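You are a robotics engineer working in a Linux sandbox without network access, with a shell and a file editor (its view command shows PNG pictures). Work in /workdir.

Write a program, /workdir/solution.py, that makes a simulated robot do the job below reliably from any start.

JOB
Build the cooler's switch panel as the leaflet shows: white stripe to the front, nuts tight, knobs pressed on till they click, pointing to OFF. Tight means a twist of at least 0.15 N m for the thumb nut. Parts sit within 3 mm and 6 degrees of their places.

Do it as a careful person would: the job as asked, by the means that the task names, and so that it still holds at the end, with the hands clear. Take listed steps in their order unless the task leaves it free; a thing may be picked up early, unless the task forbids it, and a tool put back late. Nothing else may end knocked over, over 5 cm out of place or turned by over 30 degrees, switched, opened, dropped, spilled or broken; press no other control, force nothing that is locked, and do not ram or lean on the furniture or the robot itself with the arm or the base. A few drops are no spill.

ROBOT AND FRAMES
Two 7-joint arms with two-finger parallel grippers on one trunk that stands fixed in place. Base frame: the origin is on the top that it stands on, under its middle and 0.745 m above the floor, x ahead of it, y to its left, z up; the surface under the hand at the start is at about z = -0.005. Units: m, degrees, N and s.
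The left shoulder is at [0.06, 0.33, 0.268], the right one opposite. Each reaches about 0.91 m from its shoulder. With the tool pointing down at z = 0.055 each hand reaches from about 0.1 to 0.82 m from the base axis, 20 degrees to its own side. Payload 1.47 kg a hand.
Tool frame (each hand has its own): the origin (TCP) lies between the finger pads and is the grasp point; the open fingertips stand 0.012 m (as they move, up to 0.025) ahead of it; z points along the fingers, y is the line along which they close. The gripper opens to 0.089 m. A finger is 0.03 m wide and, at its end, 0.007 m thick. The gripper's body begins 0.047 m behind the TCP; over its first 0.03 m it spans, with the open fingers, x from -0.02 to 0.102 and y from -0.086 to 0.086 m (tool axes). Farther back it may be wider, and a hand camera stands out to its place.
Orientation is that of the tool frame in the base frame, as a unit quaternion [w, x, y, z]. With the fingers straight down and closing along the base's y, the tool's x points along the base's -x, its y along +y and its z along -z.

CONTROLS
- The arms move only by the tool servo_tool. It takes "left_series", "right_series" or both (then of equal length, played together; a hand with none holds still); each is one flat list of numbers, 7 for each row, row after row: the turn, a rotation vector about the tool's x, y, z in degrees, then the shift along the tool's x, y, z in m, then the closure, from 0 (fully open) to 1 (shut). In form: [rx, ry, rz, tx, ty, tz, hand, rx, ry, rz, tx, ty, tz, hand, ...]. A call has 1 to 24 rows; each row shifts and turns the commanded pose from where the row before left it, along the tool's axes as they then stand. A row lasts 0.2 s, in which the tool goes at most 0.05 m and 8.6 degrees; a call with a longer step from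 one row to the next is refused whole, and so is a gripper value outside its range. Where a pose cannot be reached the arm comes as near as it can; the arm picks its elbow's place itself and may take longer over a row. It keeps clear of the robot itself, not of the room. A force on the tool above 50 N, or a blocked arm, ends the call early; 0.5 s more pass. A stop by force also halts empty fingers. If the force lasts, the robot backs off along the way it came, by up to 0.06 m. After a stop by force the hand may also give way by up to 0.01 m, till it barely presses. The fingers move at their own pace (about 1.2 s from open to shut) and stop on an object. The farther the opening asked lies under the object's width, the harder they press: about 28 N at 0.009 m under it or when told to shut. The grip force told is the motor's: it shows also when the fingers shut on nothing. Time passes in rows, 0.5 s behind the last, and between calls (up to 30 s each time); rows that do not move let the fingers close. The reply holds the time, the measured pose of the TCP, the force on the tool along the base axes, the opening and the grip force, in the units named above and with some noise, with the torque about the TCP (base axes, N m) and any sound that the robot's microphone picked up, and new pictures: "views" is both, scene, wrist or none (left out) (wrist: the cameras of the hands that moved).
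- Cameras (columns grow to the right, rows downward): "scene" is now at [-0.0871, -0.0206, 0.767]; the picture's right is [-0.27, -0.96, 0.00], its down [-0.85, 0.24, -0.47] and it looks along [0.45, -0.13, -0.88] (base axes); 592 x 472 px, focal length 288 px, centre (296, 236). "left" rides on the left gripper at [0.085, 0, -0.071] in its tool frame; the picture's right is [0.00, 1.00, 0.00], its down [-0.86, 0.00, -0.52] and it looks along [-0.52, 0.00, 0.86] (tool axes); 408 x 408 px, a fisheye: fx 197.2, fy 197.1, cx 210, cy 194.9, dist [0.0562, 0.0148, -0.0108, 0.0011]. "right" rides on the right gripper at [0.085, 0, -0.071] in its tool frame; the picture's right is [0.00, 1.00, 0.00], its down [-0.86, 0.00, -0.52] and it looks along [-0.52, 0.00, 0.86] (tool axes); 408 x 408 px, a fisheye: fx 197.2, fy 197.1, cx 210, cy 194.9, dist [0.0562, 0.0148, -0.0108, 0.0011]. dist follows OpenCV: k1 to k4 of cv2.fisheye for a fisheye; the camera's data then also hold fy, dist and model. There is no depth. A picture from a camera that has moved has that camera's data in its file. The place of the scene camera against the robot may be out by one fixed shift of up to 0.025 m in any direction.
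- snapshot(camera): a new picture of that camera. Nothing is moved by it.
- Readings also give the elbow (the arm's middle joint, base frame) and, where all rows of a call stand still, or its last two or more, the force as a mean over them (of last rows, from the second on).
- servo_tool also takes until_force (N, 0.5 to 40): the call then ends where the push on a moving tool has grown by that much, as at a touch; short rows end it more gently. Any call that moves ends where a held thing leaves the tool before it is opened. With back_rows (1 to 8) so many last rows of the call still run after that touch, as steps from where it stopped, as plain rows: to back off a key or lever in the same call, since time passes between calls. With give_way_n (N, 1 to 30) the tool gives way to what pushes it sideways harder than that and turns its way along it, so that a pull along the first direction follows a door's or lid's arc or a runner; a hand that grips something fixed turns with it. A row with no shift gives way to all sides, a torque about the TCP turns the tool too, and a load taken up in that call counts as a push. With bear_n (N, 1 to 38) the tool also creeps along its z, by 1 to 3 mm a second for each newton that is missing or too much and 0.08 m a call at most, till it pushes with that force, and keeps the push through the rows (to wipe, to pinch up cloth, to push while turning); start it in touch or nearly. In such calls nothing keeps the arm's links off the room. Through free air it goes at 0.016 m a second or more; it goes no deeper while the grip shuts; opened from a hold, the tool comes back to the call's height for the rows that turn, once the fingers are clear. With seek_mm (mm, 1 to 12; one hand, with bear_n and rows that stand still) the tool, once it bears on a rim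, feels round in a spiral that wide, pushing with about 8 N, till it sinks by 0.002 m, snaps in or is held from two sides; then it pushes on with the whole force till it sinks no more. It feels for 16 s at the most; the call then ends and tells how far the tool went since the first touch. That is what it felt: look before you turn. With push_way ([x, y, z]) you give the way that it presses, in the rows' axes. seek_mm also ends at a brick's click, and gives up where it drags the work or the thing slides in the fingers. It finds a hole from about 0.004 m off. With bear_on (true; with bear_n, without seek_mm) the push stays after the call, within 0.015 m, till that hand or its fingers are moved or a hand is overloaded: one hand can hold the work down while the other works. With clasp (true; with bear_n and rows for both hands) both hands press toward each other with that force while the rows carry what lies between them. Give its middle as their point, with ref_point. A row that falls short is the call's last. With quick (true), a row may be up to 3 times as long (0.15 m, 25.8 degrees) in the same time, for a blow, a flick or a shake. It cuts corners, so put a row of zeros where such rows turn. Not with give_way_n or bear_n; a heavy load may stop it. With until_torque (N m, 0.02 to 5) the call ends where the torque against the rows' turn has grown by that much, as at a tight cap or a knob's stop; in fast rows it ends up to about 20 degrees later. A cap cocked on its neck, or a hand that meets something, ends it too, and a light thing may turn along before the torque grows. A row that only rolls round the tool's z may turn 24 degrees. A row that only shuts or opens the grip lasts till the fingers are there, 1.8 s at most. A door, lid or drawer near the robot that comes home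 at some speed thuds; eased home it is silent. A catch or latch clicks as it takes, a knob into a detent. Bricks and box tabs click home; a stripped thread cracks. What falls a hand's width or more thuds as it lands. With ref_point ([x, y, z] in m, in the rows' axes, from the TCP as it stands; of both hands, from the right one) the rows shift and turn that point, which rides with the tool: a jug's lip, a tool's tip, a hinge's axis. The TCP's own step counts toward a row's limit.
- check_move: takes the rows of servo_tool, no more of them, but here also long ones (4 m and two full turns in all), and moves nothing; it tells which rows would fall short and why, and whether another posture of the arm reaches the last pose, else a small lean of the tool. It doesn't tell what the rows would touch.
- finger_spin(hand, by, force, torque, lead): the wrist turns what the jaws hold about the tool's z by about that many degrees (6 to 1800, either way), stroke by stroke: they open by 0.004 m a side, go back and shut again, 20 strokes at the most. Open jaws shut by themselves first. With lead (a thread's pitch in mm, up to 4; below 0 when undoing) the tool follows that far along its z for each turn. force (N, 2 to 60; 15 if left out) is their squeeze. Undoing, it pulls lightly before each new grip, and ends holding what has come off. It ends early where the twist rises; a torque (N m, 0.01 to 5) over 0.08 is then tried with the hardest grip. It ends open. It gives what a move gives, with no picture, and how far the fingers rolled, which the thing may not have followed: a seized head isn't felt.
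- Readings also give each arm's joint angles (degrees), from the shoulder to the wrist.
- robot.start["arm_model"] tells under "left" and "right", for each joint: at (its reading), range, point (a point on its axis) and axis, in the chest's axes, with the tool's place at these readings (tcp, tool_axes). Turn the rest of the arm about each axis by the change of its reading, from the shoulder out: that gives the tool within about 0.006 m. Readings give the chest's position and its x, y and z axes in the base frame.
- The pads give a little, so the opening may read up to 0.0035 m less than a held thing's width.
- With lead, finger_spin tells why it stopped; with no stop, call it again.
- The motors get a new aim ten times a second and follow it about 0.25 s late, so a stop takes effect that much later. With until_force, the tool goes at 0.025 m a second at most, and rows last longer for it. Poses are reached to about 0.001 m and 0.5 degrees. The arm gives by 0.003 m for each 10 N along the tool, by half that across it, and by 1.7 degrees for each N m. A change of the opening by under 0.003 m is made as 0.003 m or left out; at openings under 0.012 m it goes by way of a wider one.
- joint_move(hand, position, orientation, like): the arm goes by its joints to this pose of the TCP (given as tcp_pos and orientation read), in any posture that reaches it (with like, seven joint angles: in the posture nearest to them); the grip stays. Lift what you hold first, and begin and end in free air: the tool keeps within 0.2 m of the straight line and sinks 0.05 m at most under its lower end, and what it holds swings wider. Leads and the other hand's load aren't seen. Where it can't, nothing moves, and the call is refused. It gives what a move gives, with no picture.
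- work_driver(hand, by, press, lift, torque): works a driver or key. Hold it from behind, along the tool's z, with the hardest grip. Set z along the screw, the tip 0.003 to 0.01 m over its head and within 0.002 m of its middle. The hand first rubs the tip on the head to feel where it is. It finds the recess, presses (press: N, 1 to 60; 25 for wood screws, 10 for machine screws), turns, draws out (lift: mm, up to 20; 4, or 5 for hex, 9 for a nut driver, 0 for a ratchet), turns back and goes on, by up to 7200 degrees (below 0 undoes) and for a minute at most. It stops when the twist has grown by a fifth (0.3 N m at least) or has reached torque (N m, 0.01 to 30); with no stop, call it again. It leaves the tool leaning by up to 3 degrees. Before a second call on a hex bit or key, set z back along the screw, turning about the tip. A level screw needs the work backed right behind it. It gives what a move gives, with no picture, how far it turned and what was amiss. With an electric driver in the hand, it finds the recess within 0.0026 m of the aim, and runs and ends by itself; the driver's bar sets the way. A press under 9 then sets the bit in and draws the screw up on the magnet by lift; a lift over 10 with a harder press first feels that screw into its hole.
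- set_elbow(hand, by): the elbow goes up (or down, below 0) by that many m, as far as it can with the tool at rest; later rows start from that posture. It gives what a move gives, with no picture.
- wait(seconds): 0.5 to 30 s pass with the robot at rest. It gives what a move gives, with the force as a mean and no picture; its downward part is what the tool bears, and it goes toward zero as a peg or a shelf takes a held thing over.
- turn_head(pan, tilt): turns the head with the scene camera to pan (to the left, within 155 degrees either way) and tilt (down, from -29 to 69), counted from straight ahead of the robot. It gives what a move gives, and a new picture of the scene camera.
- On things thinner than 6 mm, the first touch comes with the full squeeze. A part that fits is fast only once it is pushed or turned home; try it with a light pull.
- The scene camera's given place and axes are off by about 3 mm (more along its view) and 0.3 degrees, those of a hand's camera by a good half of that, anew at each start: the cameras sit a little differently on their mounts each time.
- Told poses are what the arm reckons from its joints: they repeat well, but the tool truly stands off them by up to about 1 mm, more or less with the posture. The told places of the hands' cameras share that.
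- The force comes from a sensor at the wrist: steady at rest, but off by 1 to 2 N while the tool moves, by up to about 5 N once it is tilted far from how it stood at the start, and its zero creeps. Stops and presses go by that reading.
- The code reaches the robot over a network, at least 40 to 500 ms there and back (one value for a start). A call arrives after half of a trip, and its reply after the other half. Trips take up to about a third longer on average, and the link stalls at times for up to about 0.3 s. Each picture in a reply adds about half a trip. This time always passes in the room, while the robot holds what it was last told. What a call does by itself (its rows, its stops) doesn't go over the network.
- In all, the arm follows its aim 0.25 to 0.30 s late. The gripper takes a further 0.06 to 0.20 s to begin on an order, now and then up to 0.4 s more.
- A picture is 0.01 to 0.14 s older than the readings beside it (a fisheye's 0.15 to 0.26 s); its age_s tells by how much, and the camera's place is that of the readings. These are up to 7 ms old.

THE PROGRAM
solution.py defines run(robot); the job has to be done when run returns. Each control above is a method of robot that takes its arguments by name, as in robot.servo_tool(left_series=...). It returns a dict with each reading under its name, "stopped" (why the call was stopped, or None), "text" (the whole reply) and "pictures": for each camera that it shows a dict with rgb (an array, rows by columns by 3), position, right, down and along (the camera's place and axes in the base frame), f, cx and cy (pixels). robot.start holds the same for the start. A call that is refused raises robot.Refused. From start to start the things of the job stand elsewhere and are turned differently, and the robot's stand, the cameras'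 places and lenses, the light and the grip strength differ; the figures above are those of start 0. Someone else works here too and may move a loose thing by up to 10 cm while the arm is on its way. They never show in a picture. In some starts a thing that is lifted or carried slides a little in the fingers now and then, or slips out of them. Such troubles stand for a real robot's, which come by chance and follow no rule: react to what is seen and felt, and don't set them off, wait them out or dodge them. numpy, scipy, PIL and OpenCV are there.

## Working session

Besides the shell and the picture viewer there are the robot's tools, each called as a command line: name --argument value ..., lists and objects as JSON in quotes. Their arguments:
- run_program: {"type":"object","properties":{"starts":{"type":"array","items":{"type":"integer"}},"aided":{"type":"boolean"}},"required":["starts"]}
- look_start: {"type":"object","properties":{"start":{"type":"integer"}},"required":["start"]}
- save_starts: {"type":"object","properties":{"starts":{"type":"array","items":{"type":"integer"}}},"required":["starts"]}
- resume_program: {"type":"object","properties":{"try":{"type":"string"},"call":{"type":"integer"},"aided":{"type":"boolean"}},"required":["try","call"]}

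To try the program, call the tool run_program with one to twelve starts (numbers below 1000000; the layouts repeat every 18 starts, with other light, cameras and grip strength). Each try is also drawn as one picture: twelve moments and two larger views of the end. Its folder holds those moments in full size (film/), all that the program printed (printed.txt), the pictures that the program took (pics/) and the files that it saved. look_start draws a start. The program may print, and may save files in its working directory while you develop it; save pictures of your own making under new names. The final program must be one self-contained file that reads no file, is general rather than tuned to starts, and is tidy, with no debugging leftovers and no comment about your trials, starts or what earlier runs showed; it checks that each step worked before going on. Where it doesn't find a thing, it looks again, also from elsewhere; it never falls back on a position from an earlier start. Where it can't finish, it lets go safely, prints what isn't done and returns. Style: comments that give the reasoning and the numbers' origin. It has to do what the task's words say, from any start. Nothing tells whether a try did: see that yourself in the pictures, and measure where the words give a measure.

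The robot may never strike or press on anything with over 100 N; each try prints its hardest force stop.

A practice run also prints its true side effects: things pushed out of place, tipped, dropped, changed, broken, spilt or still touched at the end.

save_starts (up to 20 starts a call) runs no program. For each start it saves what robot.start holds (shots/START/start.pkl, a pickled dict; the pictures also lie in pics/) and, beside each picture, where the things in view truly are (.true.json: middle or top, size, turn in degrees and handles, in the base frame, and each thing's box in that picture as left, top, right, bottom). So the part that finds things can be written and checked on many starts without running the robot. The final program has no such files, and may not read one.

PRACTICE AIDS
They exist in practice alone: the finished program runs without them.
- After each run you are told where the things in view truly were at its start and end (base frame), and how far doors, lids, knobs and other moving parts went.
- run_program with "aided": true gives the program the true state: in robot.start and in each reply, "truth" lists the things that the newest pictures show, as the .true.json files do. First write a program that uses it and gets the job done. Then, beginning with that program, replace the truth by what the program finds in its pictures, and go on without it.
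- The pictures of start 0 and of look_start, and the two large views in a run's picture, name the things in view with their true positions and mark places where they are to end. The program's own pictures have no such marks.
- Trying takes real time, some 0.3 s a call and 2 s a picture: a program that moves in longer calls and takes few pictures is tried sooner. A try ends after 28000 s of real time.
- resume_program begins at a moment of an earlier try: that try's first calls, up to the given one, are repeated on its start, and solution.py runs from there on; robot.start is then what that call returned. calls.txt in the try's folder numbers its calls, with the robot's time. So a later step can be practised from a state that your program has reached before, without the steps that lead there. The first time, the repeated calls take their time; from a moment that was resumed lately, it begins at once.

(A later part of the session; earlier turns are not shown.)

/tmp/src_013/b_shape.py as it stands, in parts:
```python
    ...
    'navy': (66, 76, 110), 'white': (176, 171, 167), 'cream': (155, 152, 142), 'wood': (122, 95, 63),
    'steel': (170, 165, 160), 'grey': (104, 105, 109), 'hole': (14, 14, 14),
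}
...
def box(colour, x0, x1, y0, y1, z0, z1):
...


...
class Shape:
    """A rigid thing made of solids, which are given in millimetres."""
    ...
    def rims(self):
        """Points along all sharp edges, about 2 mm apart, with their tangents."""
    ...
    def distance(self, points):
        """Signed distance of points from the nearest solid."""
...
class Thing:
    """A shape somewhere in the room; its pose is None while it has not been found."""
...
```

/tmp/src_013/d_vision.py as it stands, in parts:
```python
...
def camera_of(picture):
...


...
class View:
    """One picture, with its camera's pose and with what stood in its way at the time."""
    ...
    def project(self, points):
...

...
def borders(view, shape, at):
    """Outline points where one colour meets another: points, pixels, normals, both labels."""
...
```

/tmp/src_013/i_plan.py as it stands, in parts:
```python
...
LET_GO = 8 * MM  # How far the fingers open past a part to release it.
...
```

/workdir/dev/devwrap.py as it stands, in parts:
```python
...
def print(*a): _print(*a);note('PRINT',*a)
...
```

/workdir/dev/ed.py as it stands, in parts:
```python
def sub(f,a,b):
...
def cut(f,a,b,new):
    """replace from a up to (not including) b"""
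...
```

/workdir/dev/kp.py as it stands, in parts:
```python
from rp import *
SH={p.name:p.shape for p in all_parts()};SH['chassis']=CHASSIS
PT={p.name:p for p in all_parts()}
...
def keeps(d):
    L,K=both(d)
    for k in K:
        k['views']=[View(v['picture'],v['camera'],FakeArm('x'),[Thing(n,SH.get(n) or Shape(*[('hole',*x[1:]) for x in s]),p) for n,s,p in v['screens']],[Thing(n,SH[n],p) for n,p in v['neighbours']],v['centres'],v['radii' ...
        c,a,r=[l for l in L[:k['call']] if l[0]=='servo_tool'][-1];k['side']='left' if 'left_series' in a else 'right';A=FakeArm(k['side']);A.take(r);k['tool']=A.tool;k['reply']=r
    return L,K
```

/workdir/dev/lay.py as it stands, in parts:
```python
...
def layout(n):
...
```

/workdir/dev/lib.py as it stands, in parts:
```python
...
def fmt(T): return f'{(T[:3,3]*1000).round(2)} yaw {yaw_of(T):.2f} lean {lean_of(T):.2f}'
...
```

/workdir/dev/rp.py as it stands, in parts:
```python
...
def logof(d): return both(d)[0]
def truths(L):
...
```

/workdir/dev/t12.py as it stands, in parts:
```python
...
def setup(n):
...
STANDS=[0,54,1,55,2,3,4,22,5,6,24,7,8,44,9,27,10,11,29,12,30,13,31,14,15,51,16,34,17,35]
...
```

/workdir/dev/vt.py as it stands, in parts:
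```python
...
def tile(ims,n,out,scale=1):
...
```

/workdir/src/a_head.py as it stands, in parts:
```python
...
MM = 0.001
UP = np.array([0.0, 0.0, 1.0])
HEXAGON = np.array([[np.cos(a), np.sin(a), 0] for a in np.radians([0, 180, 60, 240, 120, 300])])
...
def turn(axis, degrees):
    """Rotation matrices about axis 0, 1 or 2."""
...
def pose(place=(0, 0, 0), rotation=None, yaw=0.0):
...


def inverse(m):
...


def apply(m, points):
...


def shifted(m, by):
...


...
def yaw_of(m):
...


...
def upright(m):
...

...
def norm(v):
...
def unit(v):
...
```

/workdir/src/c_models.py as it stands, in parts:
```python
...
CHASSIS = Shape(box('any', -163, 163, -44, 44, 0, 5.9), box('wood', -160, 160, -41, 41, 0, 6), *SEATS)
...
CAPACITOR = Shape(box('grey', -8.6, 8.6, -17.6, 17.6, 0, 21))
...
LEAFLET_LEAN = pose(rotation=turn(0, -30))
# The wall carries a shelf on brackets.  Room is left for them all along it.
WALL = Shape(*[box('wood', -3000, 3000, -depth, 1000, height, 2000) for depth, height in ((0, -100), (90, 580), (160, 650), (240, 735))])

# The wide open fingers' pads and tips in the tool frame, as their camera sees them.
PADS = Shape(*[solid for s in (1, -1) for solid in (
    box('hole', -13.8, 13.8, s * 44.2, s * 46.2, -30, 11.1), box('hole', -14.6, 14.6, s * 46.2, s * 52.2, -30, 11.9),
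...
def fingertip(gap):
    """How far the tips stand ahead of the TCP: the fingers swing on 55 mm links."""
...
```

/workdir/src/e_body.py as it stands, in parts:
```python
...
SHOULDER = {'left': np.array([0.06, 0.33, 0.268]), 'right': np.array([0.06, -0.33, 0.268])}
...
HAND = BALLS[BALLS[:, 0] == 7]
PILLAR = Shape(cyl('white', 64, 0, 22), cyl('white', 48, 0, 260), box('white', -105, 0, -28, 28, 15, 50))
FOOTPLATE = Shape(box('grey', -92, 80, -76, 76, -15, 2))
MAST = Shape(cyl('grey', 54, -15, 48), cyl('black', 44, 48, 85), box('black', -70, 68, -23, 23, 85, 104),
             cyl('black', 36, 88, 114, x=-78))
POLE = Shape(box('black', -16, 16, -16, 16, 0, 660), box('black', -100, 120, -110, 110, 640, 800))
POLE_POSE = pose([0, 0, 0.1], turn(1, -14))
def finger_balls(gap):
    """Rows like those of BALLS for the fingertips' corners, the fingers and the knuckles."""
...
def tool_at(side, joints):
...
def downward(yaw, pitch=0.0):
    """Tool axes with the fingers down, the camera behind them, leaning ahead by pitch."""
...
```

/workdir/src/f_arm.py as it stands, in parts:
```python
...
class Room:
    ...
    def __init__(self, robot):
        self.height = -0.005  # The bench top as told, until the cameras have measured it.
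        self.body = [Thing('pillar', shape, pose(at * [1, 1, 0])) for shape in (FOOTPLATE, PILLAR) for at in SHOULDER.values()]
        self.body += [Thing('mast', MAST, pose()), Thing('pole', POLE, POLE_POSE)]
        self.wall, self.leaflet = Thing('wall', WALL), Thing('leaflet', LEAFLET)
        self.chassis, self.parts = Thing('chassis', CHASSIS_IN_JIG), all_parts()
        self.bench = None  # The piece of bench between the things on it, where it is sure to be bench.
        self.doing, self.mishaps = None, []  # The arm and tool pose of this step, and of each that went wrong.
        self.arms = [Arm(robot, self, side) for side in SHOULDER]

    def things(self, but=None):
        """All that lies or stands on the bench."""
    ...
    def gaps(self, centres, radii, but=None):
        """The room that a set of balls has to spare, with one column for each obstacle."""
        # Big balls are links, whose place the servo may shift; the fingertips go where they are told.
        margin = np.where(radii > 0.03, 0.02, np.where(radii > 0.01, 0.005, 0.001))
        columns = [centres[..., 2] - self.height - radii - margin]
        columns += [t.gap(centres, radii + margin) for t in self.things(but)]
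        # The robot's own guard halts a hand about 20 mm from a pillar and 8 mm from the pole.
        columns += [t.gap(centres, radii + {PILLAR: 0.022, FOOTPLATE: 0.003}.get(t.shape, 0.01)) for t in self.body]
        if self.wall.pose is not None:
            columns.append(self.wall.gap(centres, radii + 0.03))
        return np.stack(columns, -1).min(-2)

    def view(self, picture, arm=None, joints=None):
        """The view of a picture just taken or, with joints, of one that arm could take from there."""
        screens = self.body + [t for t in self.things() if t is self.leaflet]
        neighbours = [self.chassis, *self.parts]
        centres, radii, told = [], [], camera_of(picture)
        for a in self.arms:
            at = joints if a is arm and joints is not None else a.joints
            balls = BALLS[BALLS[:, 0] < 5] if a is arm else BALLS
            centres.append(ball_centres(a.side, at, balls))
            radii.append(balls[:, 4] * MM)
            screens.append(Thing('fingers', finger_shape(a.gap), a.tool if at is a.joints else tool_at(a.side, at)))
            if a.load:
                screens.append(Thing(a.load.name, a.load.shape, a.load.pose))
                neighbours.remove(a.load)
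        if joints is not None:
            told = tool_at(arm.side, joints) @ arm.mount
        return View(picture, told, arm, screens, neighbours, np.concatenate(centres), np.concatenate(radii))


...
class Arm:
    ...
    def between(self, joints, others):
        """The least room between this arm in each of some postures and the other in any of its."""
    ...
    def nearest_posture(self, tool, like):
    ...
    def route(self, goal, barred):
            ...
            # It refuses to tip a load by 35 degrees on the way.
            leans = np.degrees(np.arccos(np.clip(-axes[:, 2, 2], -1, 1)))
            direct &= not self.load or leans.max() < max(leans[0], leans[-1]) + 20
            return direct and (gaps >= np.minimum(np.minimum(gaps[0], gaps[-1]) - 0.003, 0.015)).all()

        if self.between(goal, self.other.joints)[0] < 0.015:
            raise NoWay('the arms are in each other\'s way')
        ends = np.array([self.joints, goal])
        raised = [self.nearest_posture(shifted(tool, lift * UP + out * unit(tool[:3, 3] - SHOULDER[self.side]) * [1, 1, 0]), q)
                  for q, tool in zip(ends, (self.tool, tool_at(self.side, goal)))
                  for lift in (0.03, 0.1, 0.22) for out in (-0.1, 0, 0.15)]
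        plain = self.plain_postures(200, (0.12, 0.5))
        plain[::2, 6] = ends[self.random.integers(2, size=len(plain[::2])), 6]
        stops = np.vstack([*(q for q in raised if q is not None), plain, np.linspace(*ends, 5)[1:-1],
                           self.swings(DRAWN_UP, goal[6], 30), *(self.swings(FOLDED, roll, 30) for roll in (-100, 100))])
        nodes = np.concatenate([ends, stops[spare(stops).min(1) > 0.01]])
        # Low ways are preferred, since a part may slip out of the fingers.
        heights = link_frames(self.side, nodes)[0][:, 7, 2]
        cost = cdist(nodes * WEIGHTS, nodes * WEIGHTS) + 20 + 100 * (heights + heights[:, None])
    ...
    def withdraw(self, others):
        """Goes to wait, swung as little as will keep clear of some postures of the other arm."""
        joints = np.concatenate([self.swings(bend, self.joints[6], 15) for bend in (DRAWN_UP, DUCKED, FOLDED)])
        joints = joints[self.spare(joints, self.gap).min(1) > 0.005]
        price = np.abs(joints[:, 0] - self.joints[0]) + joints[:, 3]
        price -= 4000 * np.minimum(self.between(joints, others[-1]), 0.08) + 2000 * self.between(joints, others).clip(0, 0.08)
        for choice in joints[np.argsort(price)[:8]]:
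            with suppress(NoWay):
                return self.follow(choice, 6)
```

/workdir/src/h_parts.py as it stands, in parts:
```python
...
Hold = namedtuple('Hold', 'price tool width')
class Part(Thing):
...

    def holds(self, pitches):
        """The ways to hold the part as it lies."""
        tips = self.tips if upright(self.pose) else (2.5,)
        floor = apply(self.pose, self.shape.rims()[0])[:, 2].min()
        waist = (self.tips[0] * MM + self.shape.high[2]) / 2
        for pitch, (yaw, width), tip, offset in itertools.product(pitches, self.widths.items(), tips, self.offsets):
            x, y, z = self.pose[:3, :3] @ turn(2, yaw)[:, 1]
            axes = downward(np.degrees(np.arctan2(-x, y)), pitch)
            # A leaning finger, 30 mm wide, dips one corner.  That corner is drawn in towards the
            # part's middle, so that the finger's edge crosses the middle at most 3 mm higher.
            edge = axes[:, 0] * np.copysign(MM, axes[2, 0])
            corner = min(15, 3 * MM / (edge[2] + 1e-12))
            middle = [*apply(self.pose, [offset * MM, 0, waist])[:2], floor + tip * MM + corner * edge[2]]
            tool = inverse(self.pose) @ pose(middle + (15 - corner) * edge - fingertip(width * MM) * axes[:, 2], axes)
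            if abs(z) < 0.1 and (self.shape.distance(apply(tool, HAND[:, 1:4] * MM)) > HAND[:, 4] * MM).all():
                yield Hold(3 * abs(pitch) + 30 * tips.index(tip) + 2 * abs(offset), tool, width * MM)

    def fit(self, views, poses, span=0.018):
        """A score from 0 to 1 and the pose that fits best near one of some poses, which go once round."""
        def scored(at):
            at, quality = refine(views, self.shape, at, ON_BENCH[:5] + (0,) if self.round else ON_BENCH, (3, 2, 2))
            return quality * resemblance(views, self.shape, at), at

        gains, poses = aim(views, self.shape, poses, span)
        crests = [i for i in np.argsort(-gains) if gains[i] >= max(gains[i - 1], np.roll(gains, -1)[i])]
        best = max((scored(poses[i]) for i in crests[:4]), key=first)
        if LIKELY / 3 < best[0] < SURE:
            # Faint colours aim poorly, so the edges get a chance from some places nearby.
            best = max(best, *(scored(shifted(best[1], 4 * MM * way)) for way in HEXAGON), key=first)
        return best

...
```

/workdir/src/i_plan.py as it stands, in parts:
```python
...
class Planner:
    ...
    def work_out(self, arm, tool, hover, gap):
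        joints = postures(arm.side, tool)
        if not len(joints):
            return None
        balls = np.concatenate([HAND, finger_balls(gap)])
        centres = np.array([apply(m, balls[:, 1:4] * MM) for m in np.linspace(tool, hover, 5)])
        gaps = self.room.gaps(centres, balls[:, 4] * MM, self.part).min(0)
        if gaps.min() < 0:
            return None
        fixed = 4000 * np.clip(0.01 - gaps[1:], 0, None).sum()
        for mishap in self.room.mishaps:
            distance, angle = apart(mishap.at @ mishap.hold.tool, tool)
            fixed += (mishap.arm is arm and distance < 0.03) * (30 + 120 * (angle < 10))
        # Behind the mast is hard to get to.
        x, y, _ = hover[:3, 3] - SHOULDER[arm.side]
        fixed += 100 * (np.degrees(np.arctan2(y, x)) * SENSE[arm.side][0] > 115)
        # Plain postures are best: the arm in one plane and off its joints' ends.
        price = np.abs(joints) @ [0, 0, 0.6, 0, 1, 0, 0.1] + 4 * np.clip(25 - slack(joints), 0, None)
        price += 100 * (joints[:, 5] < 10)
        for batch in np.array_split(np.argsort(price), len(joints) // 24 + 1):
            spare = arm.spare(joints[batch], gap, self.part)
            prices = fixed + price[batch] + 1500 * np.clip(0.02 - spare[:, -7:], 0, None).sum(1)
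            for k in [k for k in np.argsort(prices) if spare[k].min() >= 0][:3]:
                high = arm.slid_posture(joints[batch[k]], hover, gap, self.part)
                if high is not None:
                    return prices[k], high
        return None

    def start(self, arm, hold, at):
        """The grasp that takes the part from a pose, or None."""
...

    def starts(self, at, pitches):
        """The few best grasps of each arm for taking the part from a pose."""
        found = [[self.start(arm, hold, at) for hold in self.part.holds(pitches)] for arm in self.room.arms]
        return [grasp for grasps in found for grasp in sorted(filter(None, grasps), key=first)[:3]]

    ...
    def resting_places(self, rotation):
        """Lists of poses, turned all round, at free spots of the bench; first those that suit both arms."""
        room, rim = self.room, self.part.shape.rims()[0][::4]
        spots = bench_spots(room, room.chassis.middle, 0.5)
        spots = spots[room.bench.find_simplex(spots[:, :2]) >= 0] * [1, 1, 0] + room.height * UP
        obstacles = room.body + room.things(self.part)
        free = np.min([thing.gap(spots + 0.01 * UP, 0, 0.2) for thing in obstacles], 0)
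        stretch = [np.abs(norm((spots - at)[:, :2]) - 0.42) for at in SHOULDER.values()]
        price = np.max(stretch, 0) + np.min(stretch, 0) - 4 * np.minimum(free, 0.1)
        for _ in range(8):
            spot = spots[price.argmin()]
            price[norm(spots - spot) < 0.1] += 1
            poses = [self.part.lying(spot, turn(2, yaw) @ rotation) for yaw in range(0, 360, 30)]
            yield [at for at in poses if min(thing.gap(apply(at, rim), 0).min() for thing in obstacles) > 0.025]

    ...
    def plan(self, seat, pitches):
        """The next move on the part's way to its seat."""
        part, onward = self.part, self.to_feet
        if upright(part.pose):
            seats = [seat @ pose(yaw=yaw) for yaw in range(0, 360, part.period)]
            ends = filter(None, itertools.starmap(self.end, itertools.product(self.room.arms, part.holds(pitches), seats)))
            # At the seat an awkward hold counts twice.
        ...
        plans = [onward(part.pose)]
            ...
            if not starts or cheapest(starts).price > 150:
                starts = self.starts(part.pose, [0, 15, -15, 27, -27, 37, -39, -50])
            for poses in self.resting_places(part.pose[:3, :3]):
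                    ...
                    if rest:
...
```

View /tmp/a.png

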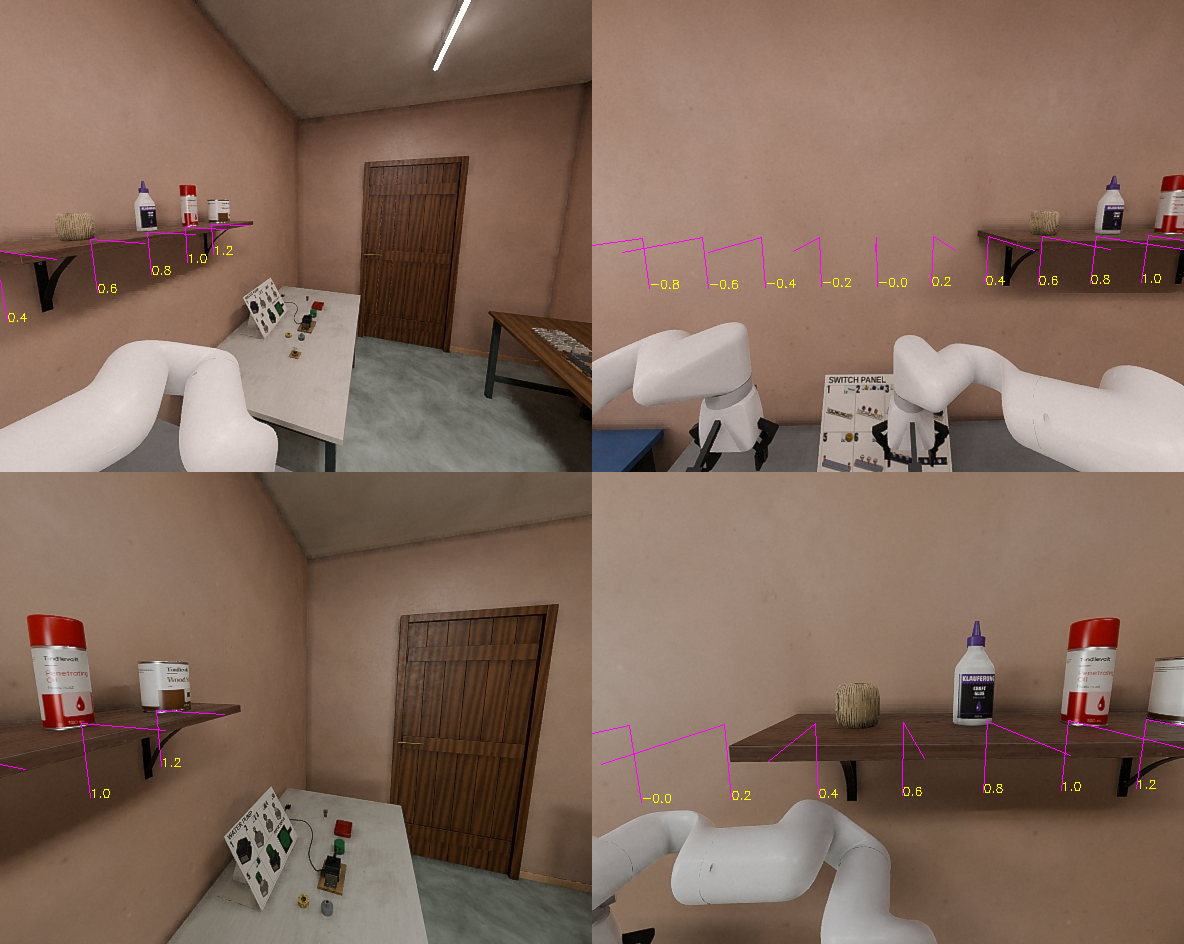

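```bash
cd /workdir/dev && python - <<'E'
from ed import *
cut('c_models.py',"# The wall carries a shelf","\n# The wide open","""# The wall, from the line behind the chassis.  From about 0.35 m to the right it carries a
# shelf on tapering brackets; room is left for brackets all along it.
WALL = Shape(box('wood', -3000, 3000, 0, 1000, -100, 2000),
             *[box('wood', 230, 3000, -depth, 0, z, 2000) for depth, z in ((40, 570), (90, 660), (150, 710), (255, 745))])
""")
sub('f_arm.py',"self.between(joints, others[-1])","self.between(joints, others[[0, -1]])")
E
time timeout 560 python t12.py 2>&1 | cut -c1-230
```

```text
54 15s m37 . . . . . cap:L289p-15>L52 . . . poi:R155p-15 . .
0 20s m33 . . . . . . . . . . . .
1 14s m39 yel:L293p15 > blu:L238p15 fus:L262p15 pil:L266p15 cap:L478p27 fac:R192p-27 . . poi:R145p-15 . .
55 17s m37 . . blu:R232p15 . . cap:R339p15>L45 . . . . . poi:L177p-15
2 13s m31 . bla:L256p15 . . . . . . . . . .
3 13s m39 . . . . . . . . . . . .
4 14s m34 . . . . . . . . . . . .
22 16s m34 . . . . . . . . . . . poi:L146p-15
5 14s m34 . . . . . . . . . . . .
6 14s m33 . . . . . . . . . . . poi:L206p15
24 17s m36 . . . . . . . . . poi:L238p15 poi:L157p-15 poi:R226p15
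8 19s m47 yel:L192p15 bla:R427p15>L176p15 . fus:FAIL . . . . thu:R397F poi:R317p15>L45 poi:R291p27 poi:R280p27
7 31s m54 . bla:R549p-39!2L593p37!1R606p-39>L118 . . pil:R284p15 . . . . . . .
44 17s m32 . bla:L383p27 . . . . . . . . . .
9 15s m37 yel:L240p15 bla:L189p15 blu:L194p15 fus:L246p15 pil:R161p-15 cap:L222p15 fac:R112p-15 . . . poi:R169p15 .
10 13s m29 . . . fus:L203p-15 . . . . . poi:R131p-15 . .
27 17s m33 . . blu:R149p-15 . . . . . . . . poi:FAIL
11 14s m36 yel:L156p-15 . . . pil:R191p15 . . . . . . .
29 16s m41 . . blu:R157p15 fus:R188p-15 . cap:R209p15 . . . . . .
12 16s m36 . . . . . . . . . poi:L205p15 . poi:L143p-15
30 32s m32 . . . . . . . . . . . poi:L319p27(4s)
13 23s m36 yel:L156p-15 . . . pil:L168p15 . fac:L136p-15 . . poi:R356p15(4s)>L42 poi:R252p27 poi:R215p15
31 15s m33 . . blu:FAIL . . . . . . . . poi:L172p-15
14 14s m34 . . . . . cap:L186p15 . . . . . .
15 16s m30 . bla:R181p15 . . pil:R170p-15 . . . . . . .
51 14s m26 yel:L192p15 . . fus:FAIL pil:FAIL . . . . . . .
16 15s m31 . . . . . . . . . poi:R148p-15 . poi:L175p15
34 15s m35 . . . fus:L214p15 . . . . . . . .
35 16s m31 . . . . . . . . . . . .
17 17s m42 yel:L166p-15 . . . . . . . . poi:R320p15(4s)>L50 poi:R274p27 poi:R252p15
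real	4m38.893s
user	9m11.675s
sys	0m0.733s
```

```bash
cd /workdir/dev && python - <<'E'
from t12 import *
for n in STANDS:
    for k,T in layout(n):
        for s,c in (*SHOULDER.items(),('mast',np.zeros(3))):
            d=(T[:3,3]-c)[:2]
            if norm(d)<0.125: print(n,k,s,round(norm(d)*1000),round(np.degrees(np.arctan2(d[1],d[0]))),'yaw',round(yaw_of(T)),end='; ')
E
echo; cd ..; cat runs/018_*/notes.txt | grep -E " G (own|other)" | grep body | sed -E 's/.* \(([-0-9]+) (\w+) ([0-9]+).*self ([-0-9]+).* z ([.0-9]+) p ([-0-9]+) g ([.0-9]+) r ([.0-9]+).*/\3 \1 z\5 p\6 g\7 r\8/' | awk '$1>=35 && $1<67 && $3=="z0.035"' | sort -n | sed 's/z0.035 //' | tr '\n' ';'
```

```text
54 pointer knob mast 122 45 yaw 177; 1 capacitor left 116 78 yaw 104; 55 blue switch left 121 -44 yaw -55; 55 capacitor mast 120 22 yaw 104; 2 black switch mast 107 -10 yaw 111; 2 fuse holder mast 103 53 yaw 163; 6 pointer knob mast 106 -13 yaw -152; 24 pointer knob right 119 52 yaw -55; 7 blue switch mast 94 -78 yaw -43; 7 black switch mast 110 168 yaw 180; 7 pilot lamp left 105 -97 yaw 18; 8 black switch mast 97 55 yaw 173; 8 fuse holder right 98 110 yaw -65; 9 pointer knob mast 113 17 yaw -163; 27 pointer knob right 94 58 yaw -103; 11 pilot lamp mast 101 39 yaw 119; 30 pointer knob mast 92 -20 yaw -140; 31 blue switch left 106 -16 yaw -164; 14 capacitor mast 103 -49 yaw 154; 51 black switch mast 113 -78 yaw 176; 51 pilot lamp mast 73 -25 yaw -77; 51 fuse holder right 90 35 yaw 52; 16 pointer knob mast 118 -29 yaw -93; 34 fuse holder mast 101 -126 yaw -4; 
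36 9 p27 g0.07 r0.09;37 14 p0 g0.07 r0.118;37 15 p-15 g0.02 r0.14;37 15 p-15 g0.02 r0.14;37 15 p15 g0.04 r0.108;37 17 p15 g0.04 r0.128;37 27 p15 g0.04 r0.132;37 3 p27 g0.07 r0.103;38 1 p27 g0.04 r0.097;38 14 p27 g0.04 r0.11;38 18 p0 g0.07 r0.131;38 3 p27 g0.07 r0.11;38 9 p15 g0.02 r0.1;38 9 p27 g0.02 r0.102;41 15 p27 g0.02 r0.11;45 11 p-15 g0.04 r0.112;45 11 p27 g0.02 r0.108;45 14 p27 g0.04 r0.107;45 16 p27 g0.04 r0.117;45 18 p27 g0.07 r0.111;46 12 p-15 g0.04 r0.112;47 8 p15 g0.04 r0.104;49 10 p27 g0.04 r0.117;51 10 p27 g0.07 r0.106;51 10 p27 g0.07 r0.118;51 4 p27 g0.02 r0.1;51 5 p27 g0.04 r0.109;52 22 p-15 g0.07 r0.144;52 5 p27 g0.04 r0.109;52 8 p27 g0.04 r0.104;53 10 p27 g0.07 r0.112;53 11 p0 g0.04 r0.145;53 19 p-15 g0.02 r0.149;53 22 p15 g0.02 r0.144;53 23 p-15 g0.04 r0.128;53 23 p0 g0.04 r0.128;53 32 p-15 g0.07 r0.155;53 9 p0 g0.04 r0.128;54 10 p27 g0.07 r0.101;54 18 p-15 g0.04 r0.15;54 20 p0 g0.02 r0.132;54 22 p-15 g0.04 r0.145;54 32 p0 g0.02 r0.134;54 32 p0 g0.07 r0.159;54 4 p27 g0.02 r0.1;54 5 p27 g0.02 r0.102;
```

```bash
cd /workdir/dev && python - <<'E'
from ed import *
cut('h_parts.py',"    def holds(self, pitches):","    def fit(self",'''    def holds(self, pitches, edgewise=False):
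        """The ways to hold the part as it lies; with edgewise, also those at the very edge of the 30 mm wide fingers."""
        tips = self.tips if upright(self.pose) else (2.5,)
        heights = apply(self.pose, self.shape.rims()[0])[:, 2] / MM
        waist = (self.tips[0] * MM + self.shape.high[2]) / 2
        for pitch, (yaw, width), tip, offset in itertools.product(pitches, self.widths.items(), tips, self.offsets):
            x, y, z = self.pose[:3, :3] @ turn(2, yaw)[:, 1]
            axes = downward(np.degrees(np.arctan2(-x, y)), pitch)
            # A leaning finger dips one corner.  As a rule that corner is drawn in towards the
            # part's middle, so that the finger's end crosses the middle at most 3 mm higher.
            end = axes[:, 0] * np.copysign(1, axes[2, 0])
            usual = 3 / max(end[2], 0.2)
            for corner in [usual] + [c for c in (5.5, 24.5) if edgewise and abs(c - usual) > 5]:
                height = heights.min() + max(tip + min(corner, usual) * end[2], 2.5 + corner * end[2])
                middle = [*apply(self.pose, [offset * MM, 0, waist])[:2], height * MM]
                tool = inverse(self.pose) @ pose(middle + (15 - corner) * MM * end - fingertip(width * MM) * axes[:, 2], axes)
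                clear = (self.shape.distance(apply(tool, HAND[:, 1:4] * MM)) > HAND[:, 4] * MM).all()
                if abs(z) < 0.1 and clear and height < heights.max() - 5.5:
                    price = 3 * abs(pitch) + 30 * tips.index(tip) + 2 * abs(offset) + 50 * (corner != usual)
                    yield Hold(price, tool, width * MM)

''')
sub('f_arm.py',"{PILLAR: 0.022, FOOTPLATE: 0.003}.get(t.shape, 0.01))","{PILLAR: 0.013, POLE: 0.01, MAST: 0.007, FOOTPLATE: 0.001}[t.shape])")
sub('f_arm.py',"halts a hand about 20 mm from a pillar and 8 mm from the pole.","halts a hand 10 to 25 mm from a pillar and up to 8 mm from the pole.")
sub('i_plan.py',"        fixed = 4000 * np.clip(0.01 - gaps[1:], 0, None).sum()\n","        fixed = 5000 * np.clip(0.01 - gaps[1:], 0, None).sum()\n")
sub('i_plan.py',"    def starts(self, at, pitches):","    def starts(self, at, pitches, edgewise=False):")
sub('i_plan.py',"        found = [[self.start(arm, hold, at) for hold in self.part.holds(pitches)] for arm in self.room.arms]","        holds = list(self.part.holds(pitches, edgewise))\n        found = [[self.start(arm, hold, at) for hold in holds] for arm in self.room.arms]")
sub('i_plan.py',"37, -39, -50])","37, -39, -50], True)")
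E
time timeout 560 python t12.py 8 27 31 51 7 1 2>&1 | cut -c1-230
```

```text
27 16s m33 . . blu:R156p-15 . . . . . . . . poi:FAIL
8 25s m52 yel:L199p15 bla:R419p15>L183p15 . fus:L419p27(4s) . . . . thu:R402F poi:R320p15(5s)>L49 poi:R295p27 poi:R283p27
31 16s m37 . . blu:R248p15 . . . . . . . . poi:L178p-15
51 20s m38 yel:L199p15 . . fus:L416p15>L84 pil:L405p15>L78 . . . . . . .
7 25s m46 . bla:R504p37!2R550p37>L130 . . pil:R251p15 . . . . . . .
1 14s m39 yel:L300p15 > blu:L247p15 fus:L278p15 pil:L282p15 cap:L436p27 fac:R192p-27 . . poi:R149p-15 . .
real	1m3.966s
user	2m5.724s
sys	0m0.199s
```

```bash
cd /workdir/dev && python t12.py -v 7 | cut -c1-250; python - <<'E'
from t12 import *
rb,room=setup(27);p=min(room.parts,key=lambda p:norm((p.middle-SHOULDER['right'])[:2]));print(fmt(p.pose),room.height)
print([t.name for t in room.things(p)+room.body]);out=[]
for h in p.holds([0,15,-15,27,-27,37,-39,-50],True):
    tool=p.pose@h.tool;balls = np.concatenate([HAND, finger_balls(h.width+LET_GO)])
    g=room.gaps(apply(tool, balls[:, 1:4] * MM), balls[:, 4] * MM, p);out.append((round(g.min()*1000,1),g.argmin(),h.price,round(yaw_of(tool))))
print(sorted(out)[-8:])
E
```

```text
7 black switch the right arm has no clear way [ 75.  46.  44.  84. -14.  95.  31.] [65. 34.  9. 89.  4. 92. 13.] [ 92. -22.   0.  75.   0. 127.  20.] [0.095] [0.005 0.059]
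7 26s m46 . bla:R504p37!2R550p37>L130 . . pil:R251p15 . . . . . . .
[ 110.26 -250.08  -10.  ] yaw -102.98 lean 0.00 -0.01
['leaflet', 'chassis', 'yellow switch', 'black switch', 'blue switch', 'fuse holder', 'pilot lamp', 'capacitor', 'face plate', 'thumb nut', 'thumb nut', 'pointer knob', 'pointer knob', 'pillar', 'pillar', 'pillar', 'pillar', 'mast', 'pole']
[(np.float64(-4.1), np.int64(15), np.int64(147), -118), (np.float64(-3.9), np.int64(15), np.int64(141), 62), (np.float64(-3.8), np.int64(15), np.int64(95), 62), (np.float64(-2.3), np.int64(15), np.int64(111), 62), (np.float64(-2.2), np.int64(15), np.int64(75), 62), (np.float64(-1.9), np.int64(15), np.int64(95), 92), (np.float64(-1.7), np.int64(15), np.int64(125), 62), (np.float64(-0.4), np.int64(17), np.int64(125), 92)]
```

```bash
cd /workdir/dev && python - <<'E'
from kp import *
ims=[]
for d,P in (('013_start27',[0.110,-0.250,0.]),('013_start26',[0.026,-0.238,0.01])):
    L=logof(d);P=np.array(P);c=[]
    for _,k,r in L:
        for n,p in r.get('pictures',{}).items():
            v=View(p,camera_of(p),None);uv=v.project(P)
            if n!='scene' and norm(uv-[204,170])<150 and uv[1]<290: c.append((norm(v.eye-P),len(c),v,uv))
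    for _,_,v,uv in sorted(c)[:3]:
        M=np.array([[3,0,200-uv[0]*3],[0,3,200-uv[1]*3]]);im=cv2.warpAffine(np.ascontiguousarray(v.picture['rgb']),M,(400,400),flags=cv2.INTER_CUBIC)
        for q in v.project(FOOTPLATE.rims()[0][::3]+[0.06,-0.33,0])@M[:,:2].T+M[:,2]: cv2.circle(im,tuple(q.astype(int)),1,(255,0,255),-1)
        ims.append(im)
tile(ims,3,'/tmp/a.png')
E
```

```text
(no output)
```

View /tmp/a.png

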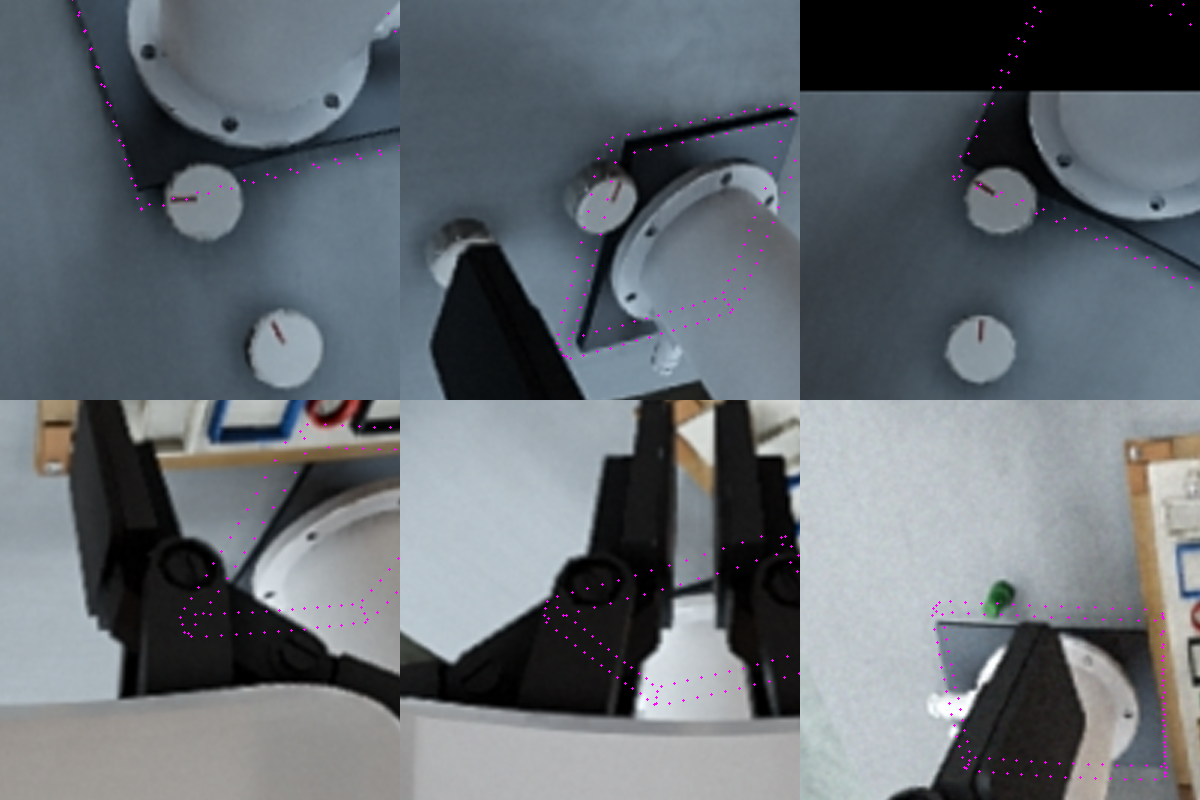

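```bash
cd /workdir/dev && python - <<'E'
from ed import *
sub('e_body.py',"FOOTPLATE = Shape(box('grey', -92, 80, -76, 76, -15, 2))","FOOTPLATE = Shape(box('slate', -88, 78, -67, 67, -15, 0))")
sub('b_shape.py',"'grey': (104, 105, 109), ","'grey': (104, 105, 109), 'slate': (62, 63, 66), ")
sub('f_arm.py',"""        self.body = [Thing('pillar', shape, pose(at * [1, 1, 0])) for shape in (FOOTPLATE, PILLAR) for at in SHOULDER.values()]
        self.body += [Thing('mast', MAST, pose()), Thing('pole', POLE, POLE_POSE)]""","""        feet = [pose(at * [1, 1, 0]) for at in SHOULDER.values()]
        self.body = [*(Thing('pillar', PILLAR, at) for at in feet), Thing('mast', MAST, pose()), Thing('pole', POLE, POLE_POSE)]
        self.footplates = [Thing('footplate', FOOTPLATE, at) for at in feet]  # Parts may stand over their edges.""")
sub('f_arm.py',"MAST: 0.007, FOOTPLATE: 0.001}","MAST: 0.007}")
sub('f_arm.py',"        neighbours = [self.chassis, *self.parts]\n","        neighbours = [self.chassis, *self.parts, *self.footplates, *self.body[:3]]\n")
sub('f_arm.py',"""        raised = [self.nearest_posture(shifted(tool, lift * UP + out * unit(tool[:3, 3] - SHOULDER[self.side]) * [1, 1, 0]), q)
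                  for q, tool in zip(ends, (self.tool, tool_at(self.side, goal)))
                  for lift in (0.03, 0.1, 0.22) for out in (-0.1, 0, 0.15)]""","""        raised = [self.nearest_posture(shifted(tool_at(self.side, q), lift * UP + aside), q)
                  for q in ends for lift in (0.03, 0.1, 0.22) for aside in (0, *0.11 * HEXAGON)]""")
sub('i_plan.py',"obstacles = room.body + room.things(self.part)","obstacles = room.body + room.footplates + room.things(self.part)")
sub('/workdir/dev/kp.py',"SH['chassis']=CHASSIS","SH.update(chassis=CHASSIS,mast=MAST,pillar=PILLAR,footplate=FOOTPLATE)\nBODY=[(n,pose(s*[1,1,0])) for n in ('footplate','pillar') for s in SHOULDER.values()]+[('mast',pose())]")
sub('/workdir/dev/kp.py',"for n,p in v['neighbours']]","for n,p in v['neighbours']+(BODY if v['neighbours'][-1][0]!='mast' else [])]")
from kp import *
ims=[]
for d in ('20','24','31','35','21','34'):
    L,K=keeps('013_start'+d);ks=[k for k in K if k['tag']=='measure' and k['part']=='capacitor'];k=ks[0]
    T=[t for t in truths(L[k['call']-3:k['call']]) if t['name']=='capacitor'][0]['T']
    print(d,len(ks),fmt(T),fmt(k['at']),fmt(k['prior']))
    for v in k['views']:
        uv=v.project(apply(T,CAPACITOR.middle));M=np.array([[3,0,150-uv[0]*3],[0,3,150-uv[1]*3]]);im=cv2.warpAffine(np.ascontiguousarray(v.picture['rgb']),M,(300,300),flags=cv2.INTER_CUBIC);ims.append(im)
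tile(ims,4,'/tmp/a.png')
E
grep -h "measure capacitor" ../runs/013_*/notes.txt | sed 's/  */ /g' | cut -d' ' -f4-6 | tr '\n' ';'
```

```text
2 0.2407 0.6686;2 0.2058 0.751;2 0.2575 0.6995;2 0.2025 0.6722;2 0.2273 0.6158;2 0.261 0.682;2 0.2431 0.6502;2 0.2196 0.7294;2 0.2495 0.5988;2 0.1884 0.5469;2 0.1974 0.6025;2 0.1489 0.5768;2 0.2038 0.6352;2 0.2047 0.5027;2 -0.01377 0.2328;2 -0.005942 0.1592;2 -0.0007124 0.187;2 0.009962 0.2861;2 0.002552 0.2556;2 0.005882 0.3058;2 0.006389 0.2096;2 -0.01801 0.2913;2 -0.004329 0.1758;2 -0.02246 0.2196;2 -0.0002931 0.1681;2 0.4293 0.7193;2 0.001732 0.136;2 0.02127 0.1383;2 0.008883 0.1725;2 0.01576 0.2328;2 0.005761 0.1662;2 0.009263 0.162;2 0.01204 0.1963;2 -0.00033 0.1449;2 0.01621 0.1605;Traceback (most recent call last):
  File "<stdin>", line 20, in <module>
  File "/workdir/dev/kp.py", line 9, in keeps
    k['views']=[View(v['picture'],v['camera'],FakeArm('x'),[Thing(n,SH.get(n) or Shape(*[('hole',*x[1:]) for x in s]),p) for n,s,p in v['screens']],[Thing(n,SH[n],p) for n,p in v['neighbours']+(BODY if v['neighbours'][-1][0]!='mast' else [])],v['centres'],v['radii']) for v in k['views']]
                                                                                                                                                                                                          ~~~~~~~~~~~~~~~^^^^
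IndexError: list index out of range
```

View /tmp/a.png

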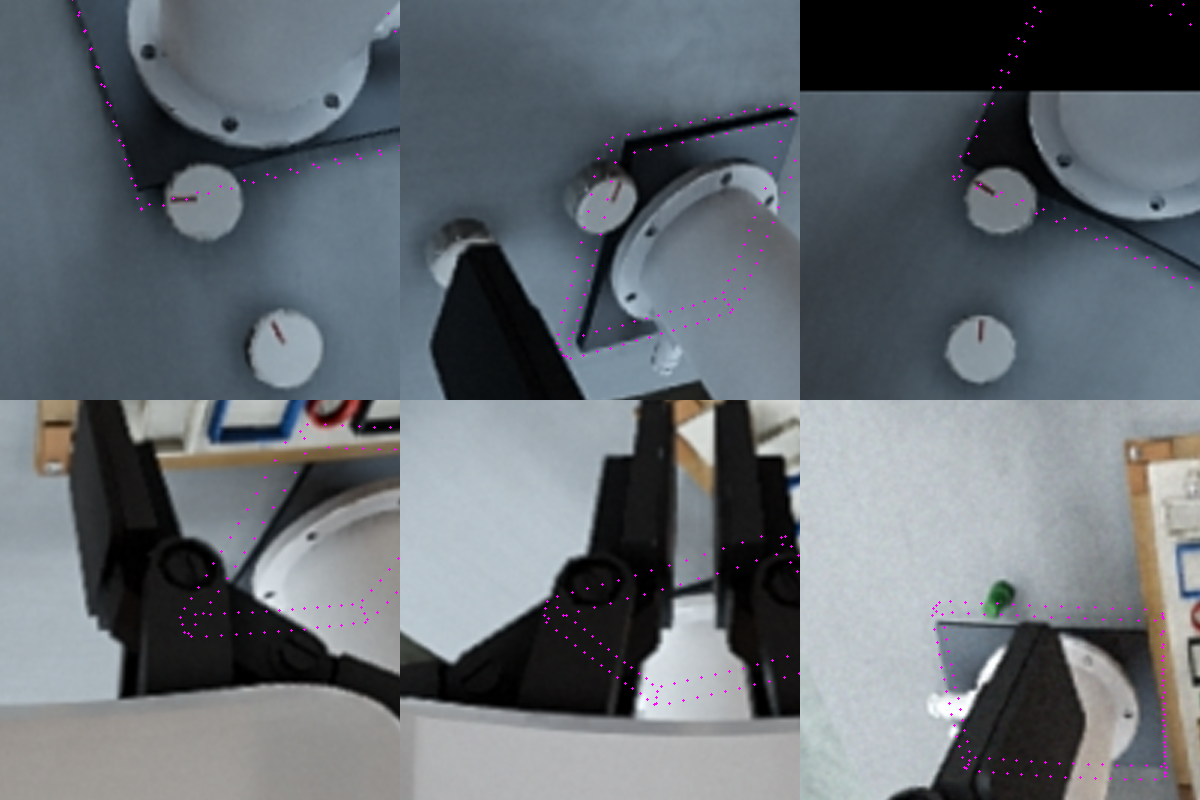

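```bash
cd /workdir/dev && sed -i "s/BODY if v\['neighbours'\]\[-1\]/BODY if v['neighbours'] and v['neighbours'][-1]/" kp.py && cat >> kp.py <<'E'
def crop(v,P,s=3,n=300):
    uv=v.project(P);M=np.array([[s,0,n/2-uv[0]*s],[0,s,n/2-uv[1]*s]]);return cv2.warpAffine(np.ascontiguousarray(v.picture['rgb']),M,(n,n),flags=cv2.INTER_CUBIC),M
def drawn(v,shape,T,s=3,n=300):
    im,M=crop(v,apply(T,shape.middle),s,n)
    for q in borders(v,shape,T)[1]@M[:,:2].T+M[:,2]: cv2.circle(im,tuple(np.rint(q).astype(int)),1,(255,0,255),-1)
    return im
def true_at(L,call,name,near=None):
    for l in L[:call][::-1]:
        c=[t for t in truths([l]) if t['name']==name]
        if c: return min(c,key=lambda t:norm(t['centre']-near) if near is not None else 0)
E
python - <<'E'
from kp import *
ims=[]
for d in ('20','24','31','35','21','34'):
    L,K=keeps('013_start'+d);ks=[k for k in K if k['tag']=='measure' and k['part']=='capacitor'];k=ks[0]
    T=true_at(L,k['call'],'capacitor')['T']
    print(d,len(ks),fmt(T),fmt(k['at']),fmt(k['prior']))
    for v in k['views']: ims.append(drawn(v,CAPACITOR,k['at']))
tile(ims,4,'/tmp/a.png')
E
```

```text
20 9 [217.  27.  -1.] yaw -56.00 lean 0.00 [217.33  27.66  -1.74] yaw -56.25 lean 0.00 [217.06  27.18  -2.15] yaw 123.78 lean 0.00
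24 2 [323.  46.  -7.] yaw 68.00 lean 0.00 [306.89  36.7   -9.34] yaw 179.17 lean 0.00 [323.56  44.93  -9.36] yaw 65.72 lean 0.00
31 9 [295. 172.  -7.] yaw -91.00 lean 0.00 [305.6  154.11  -8.12] yaw 179.58 lean 0.00 [294.11 172.83  -8.09] yaw 88.03 lean 0.00
35 9 [471.  96.  -9.] yaw -48.00 lean 0.00 [485.21  99.25 -10.88] yaw -88.74 lean 0.00 [471.25  95.94 -10.83] yaw 131.13 lean 0.00
21 4 [214.  64.   0.] yaw 65.00 lean 0.00 [214.97  63.35  -1.48] yaw 64.50 lean 0.00 [214.68  63.64  -1.63] yaw 64.91 lean 0.00
34 1 [328.  64.  -9.] yaw -62.00 lean 0.00 [328.42  65.99 -11.04] yaw 118.30 lean 0.00 [328.09  64.73 -10.8 ] yaw 117.43 lean 0.00
```

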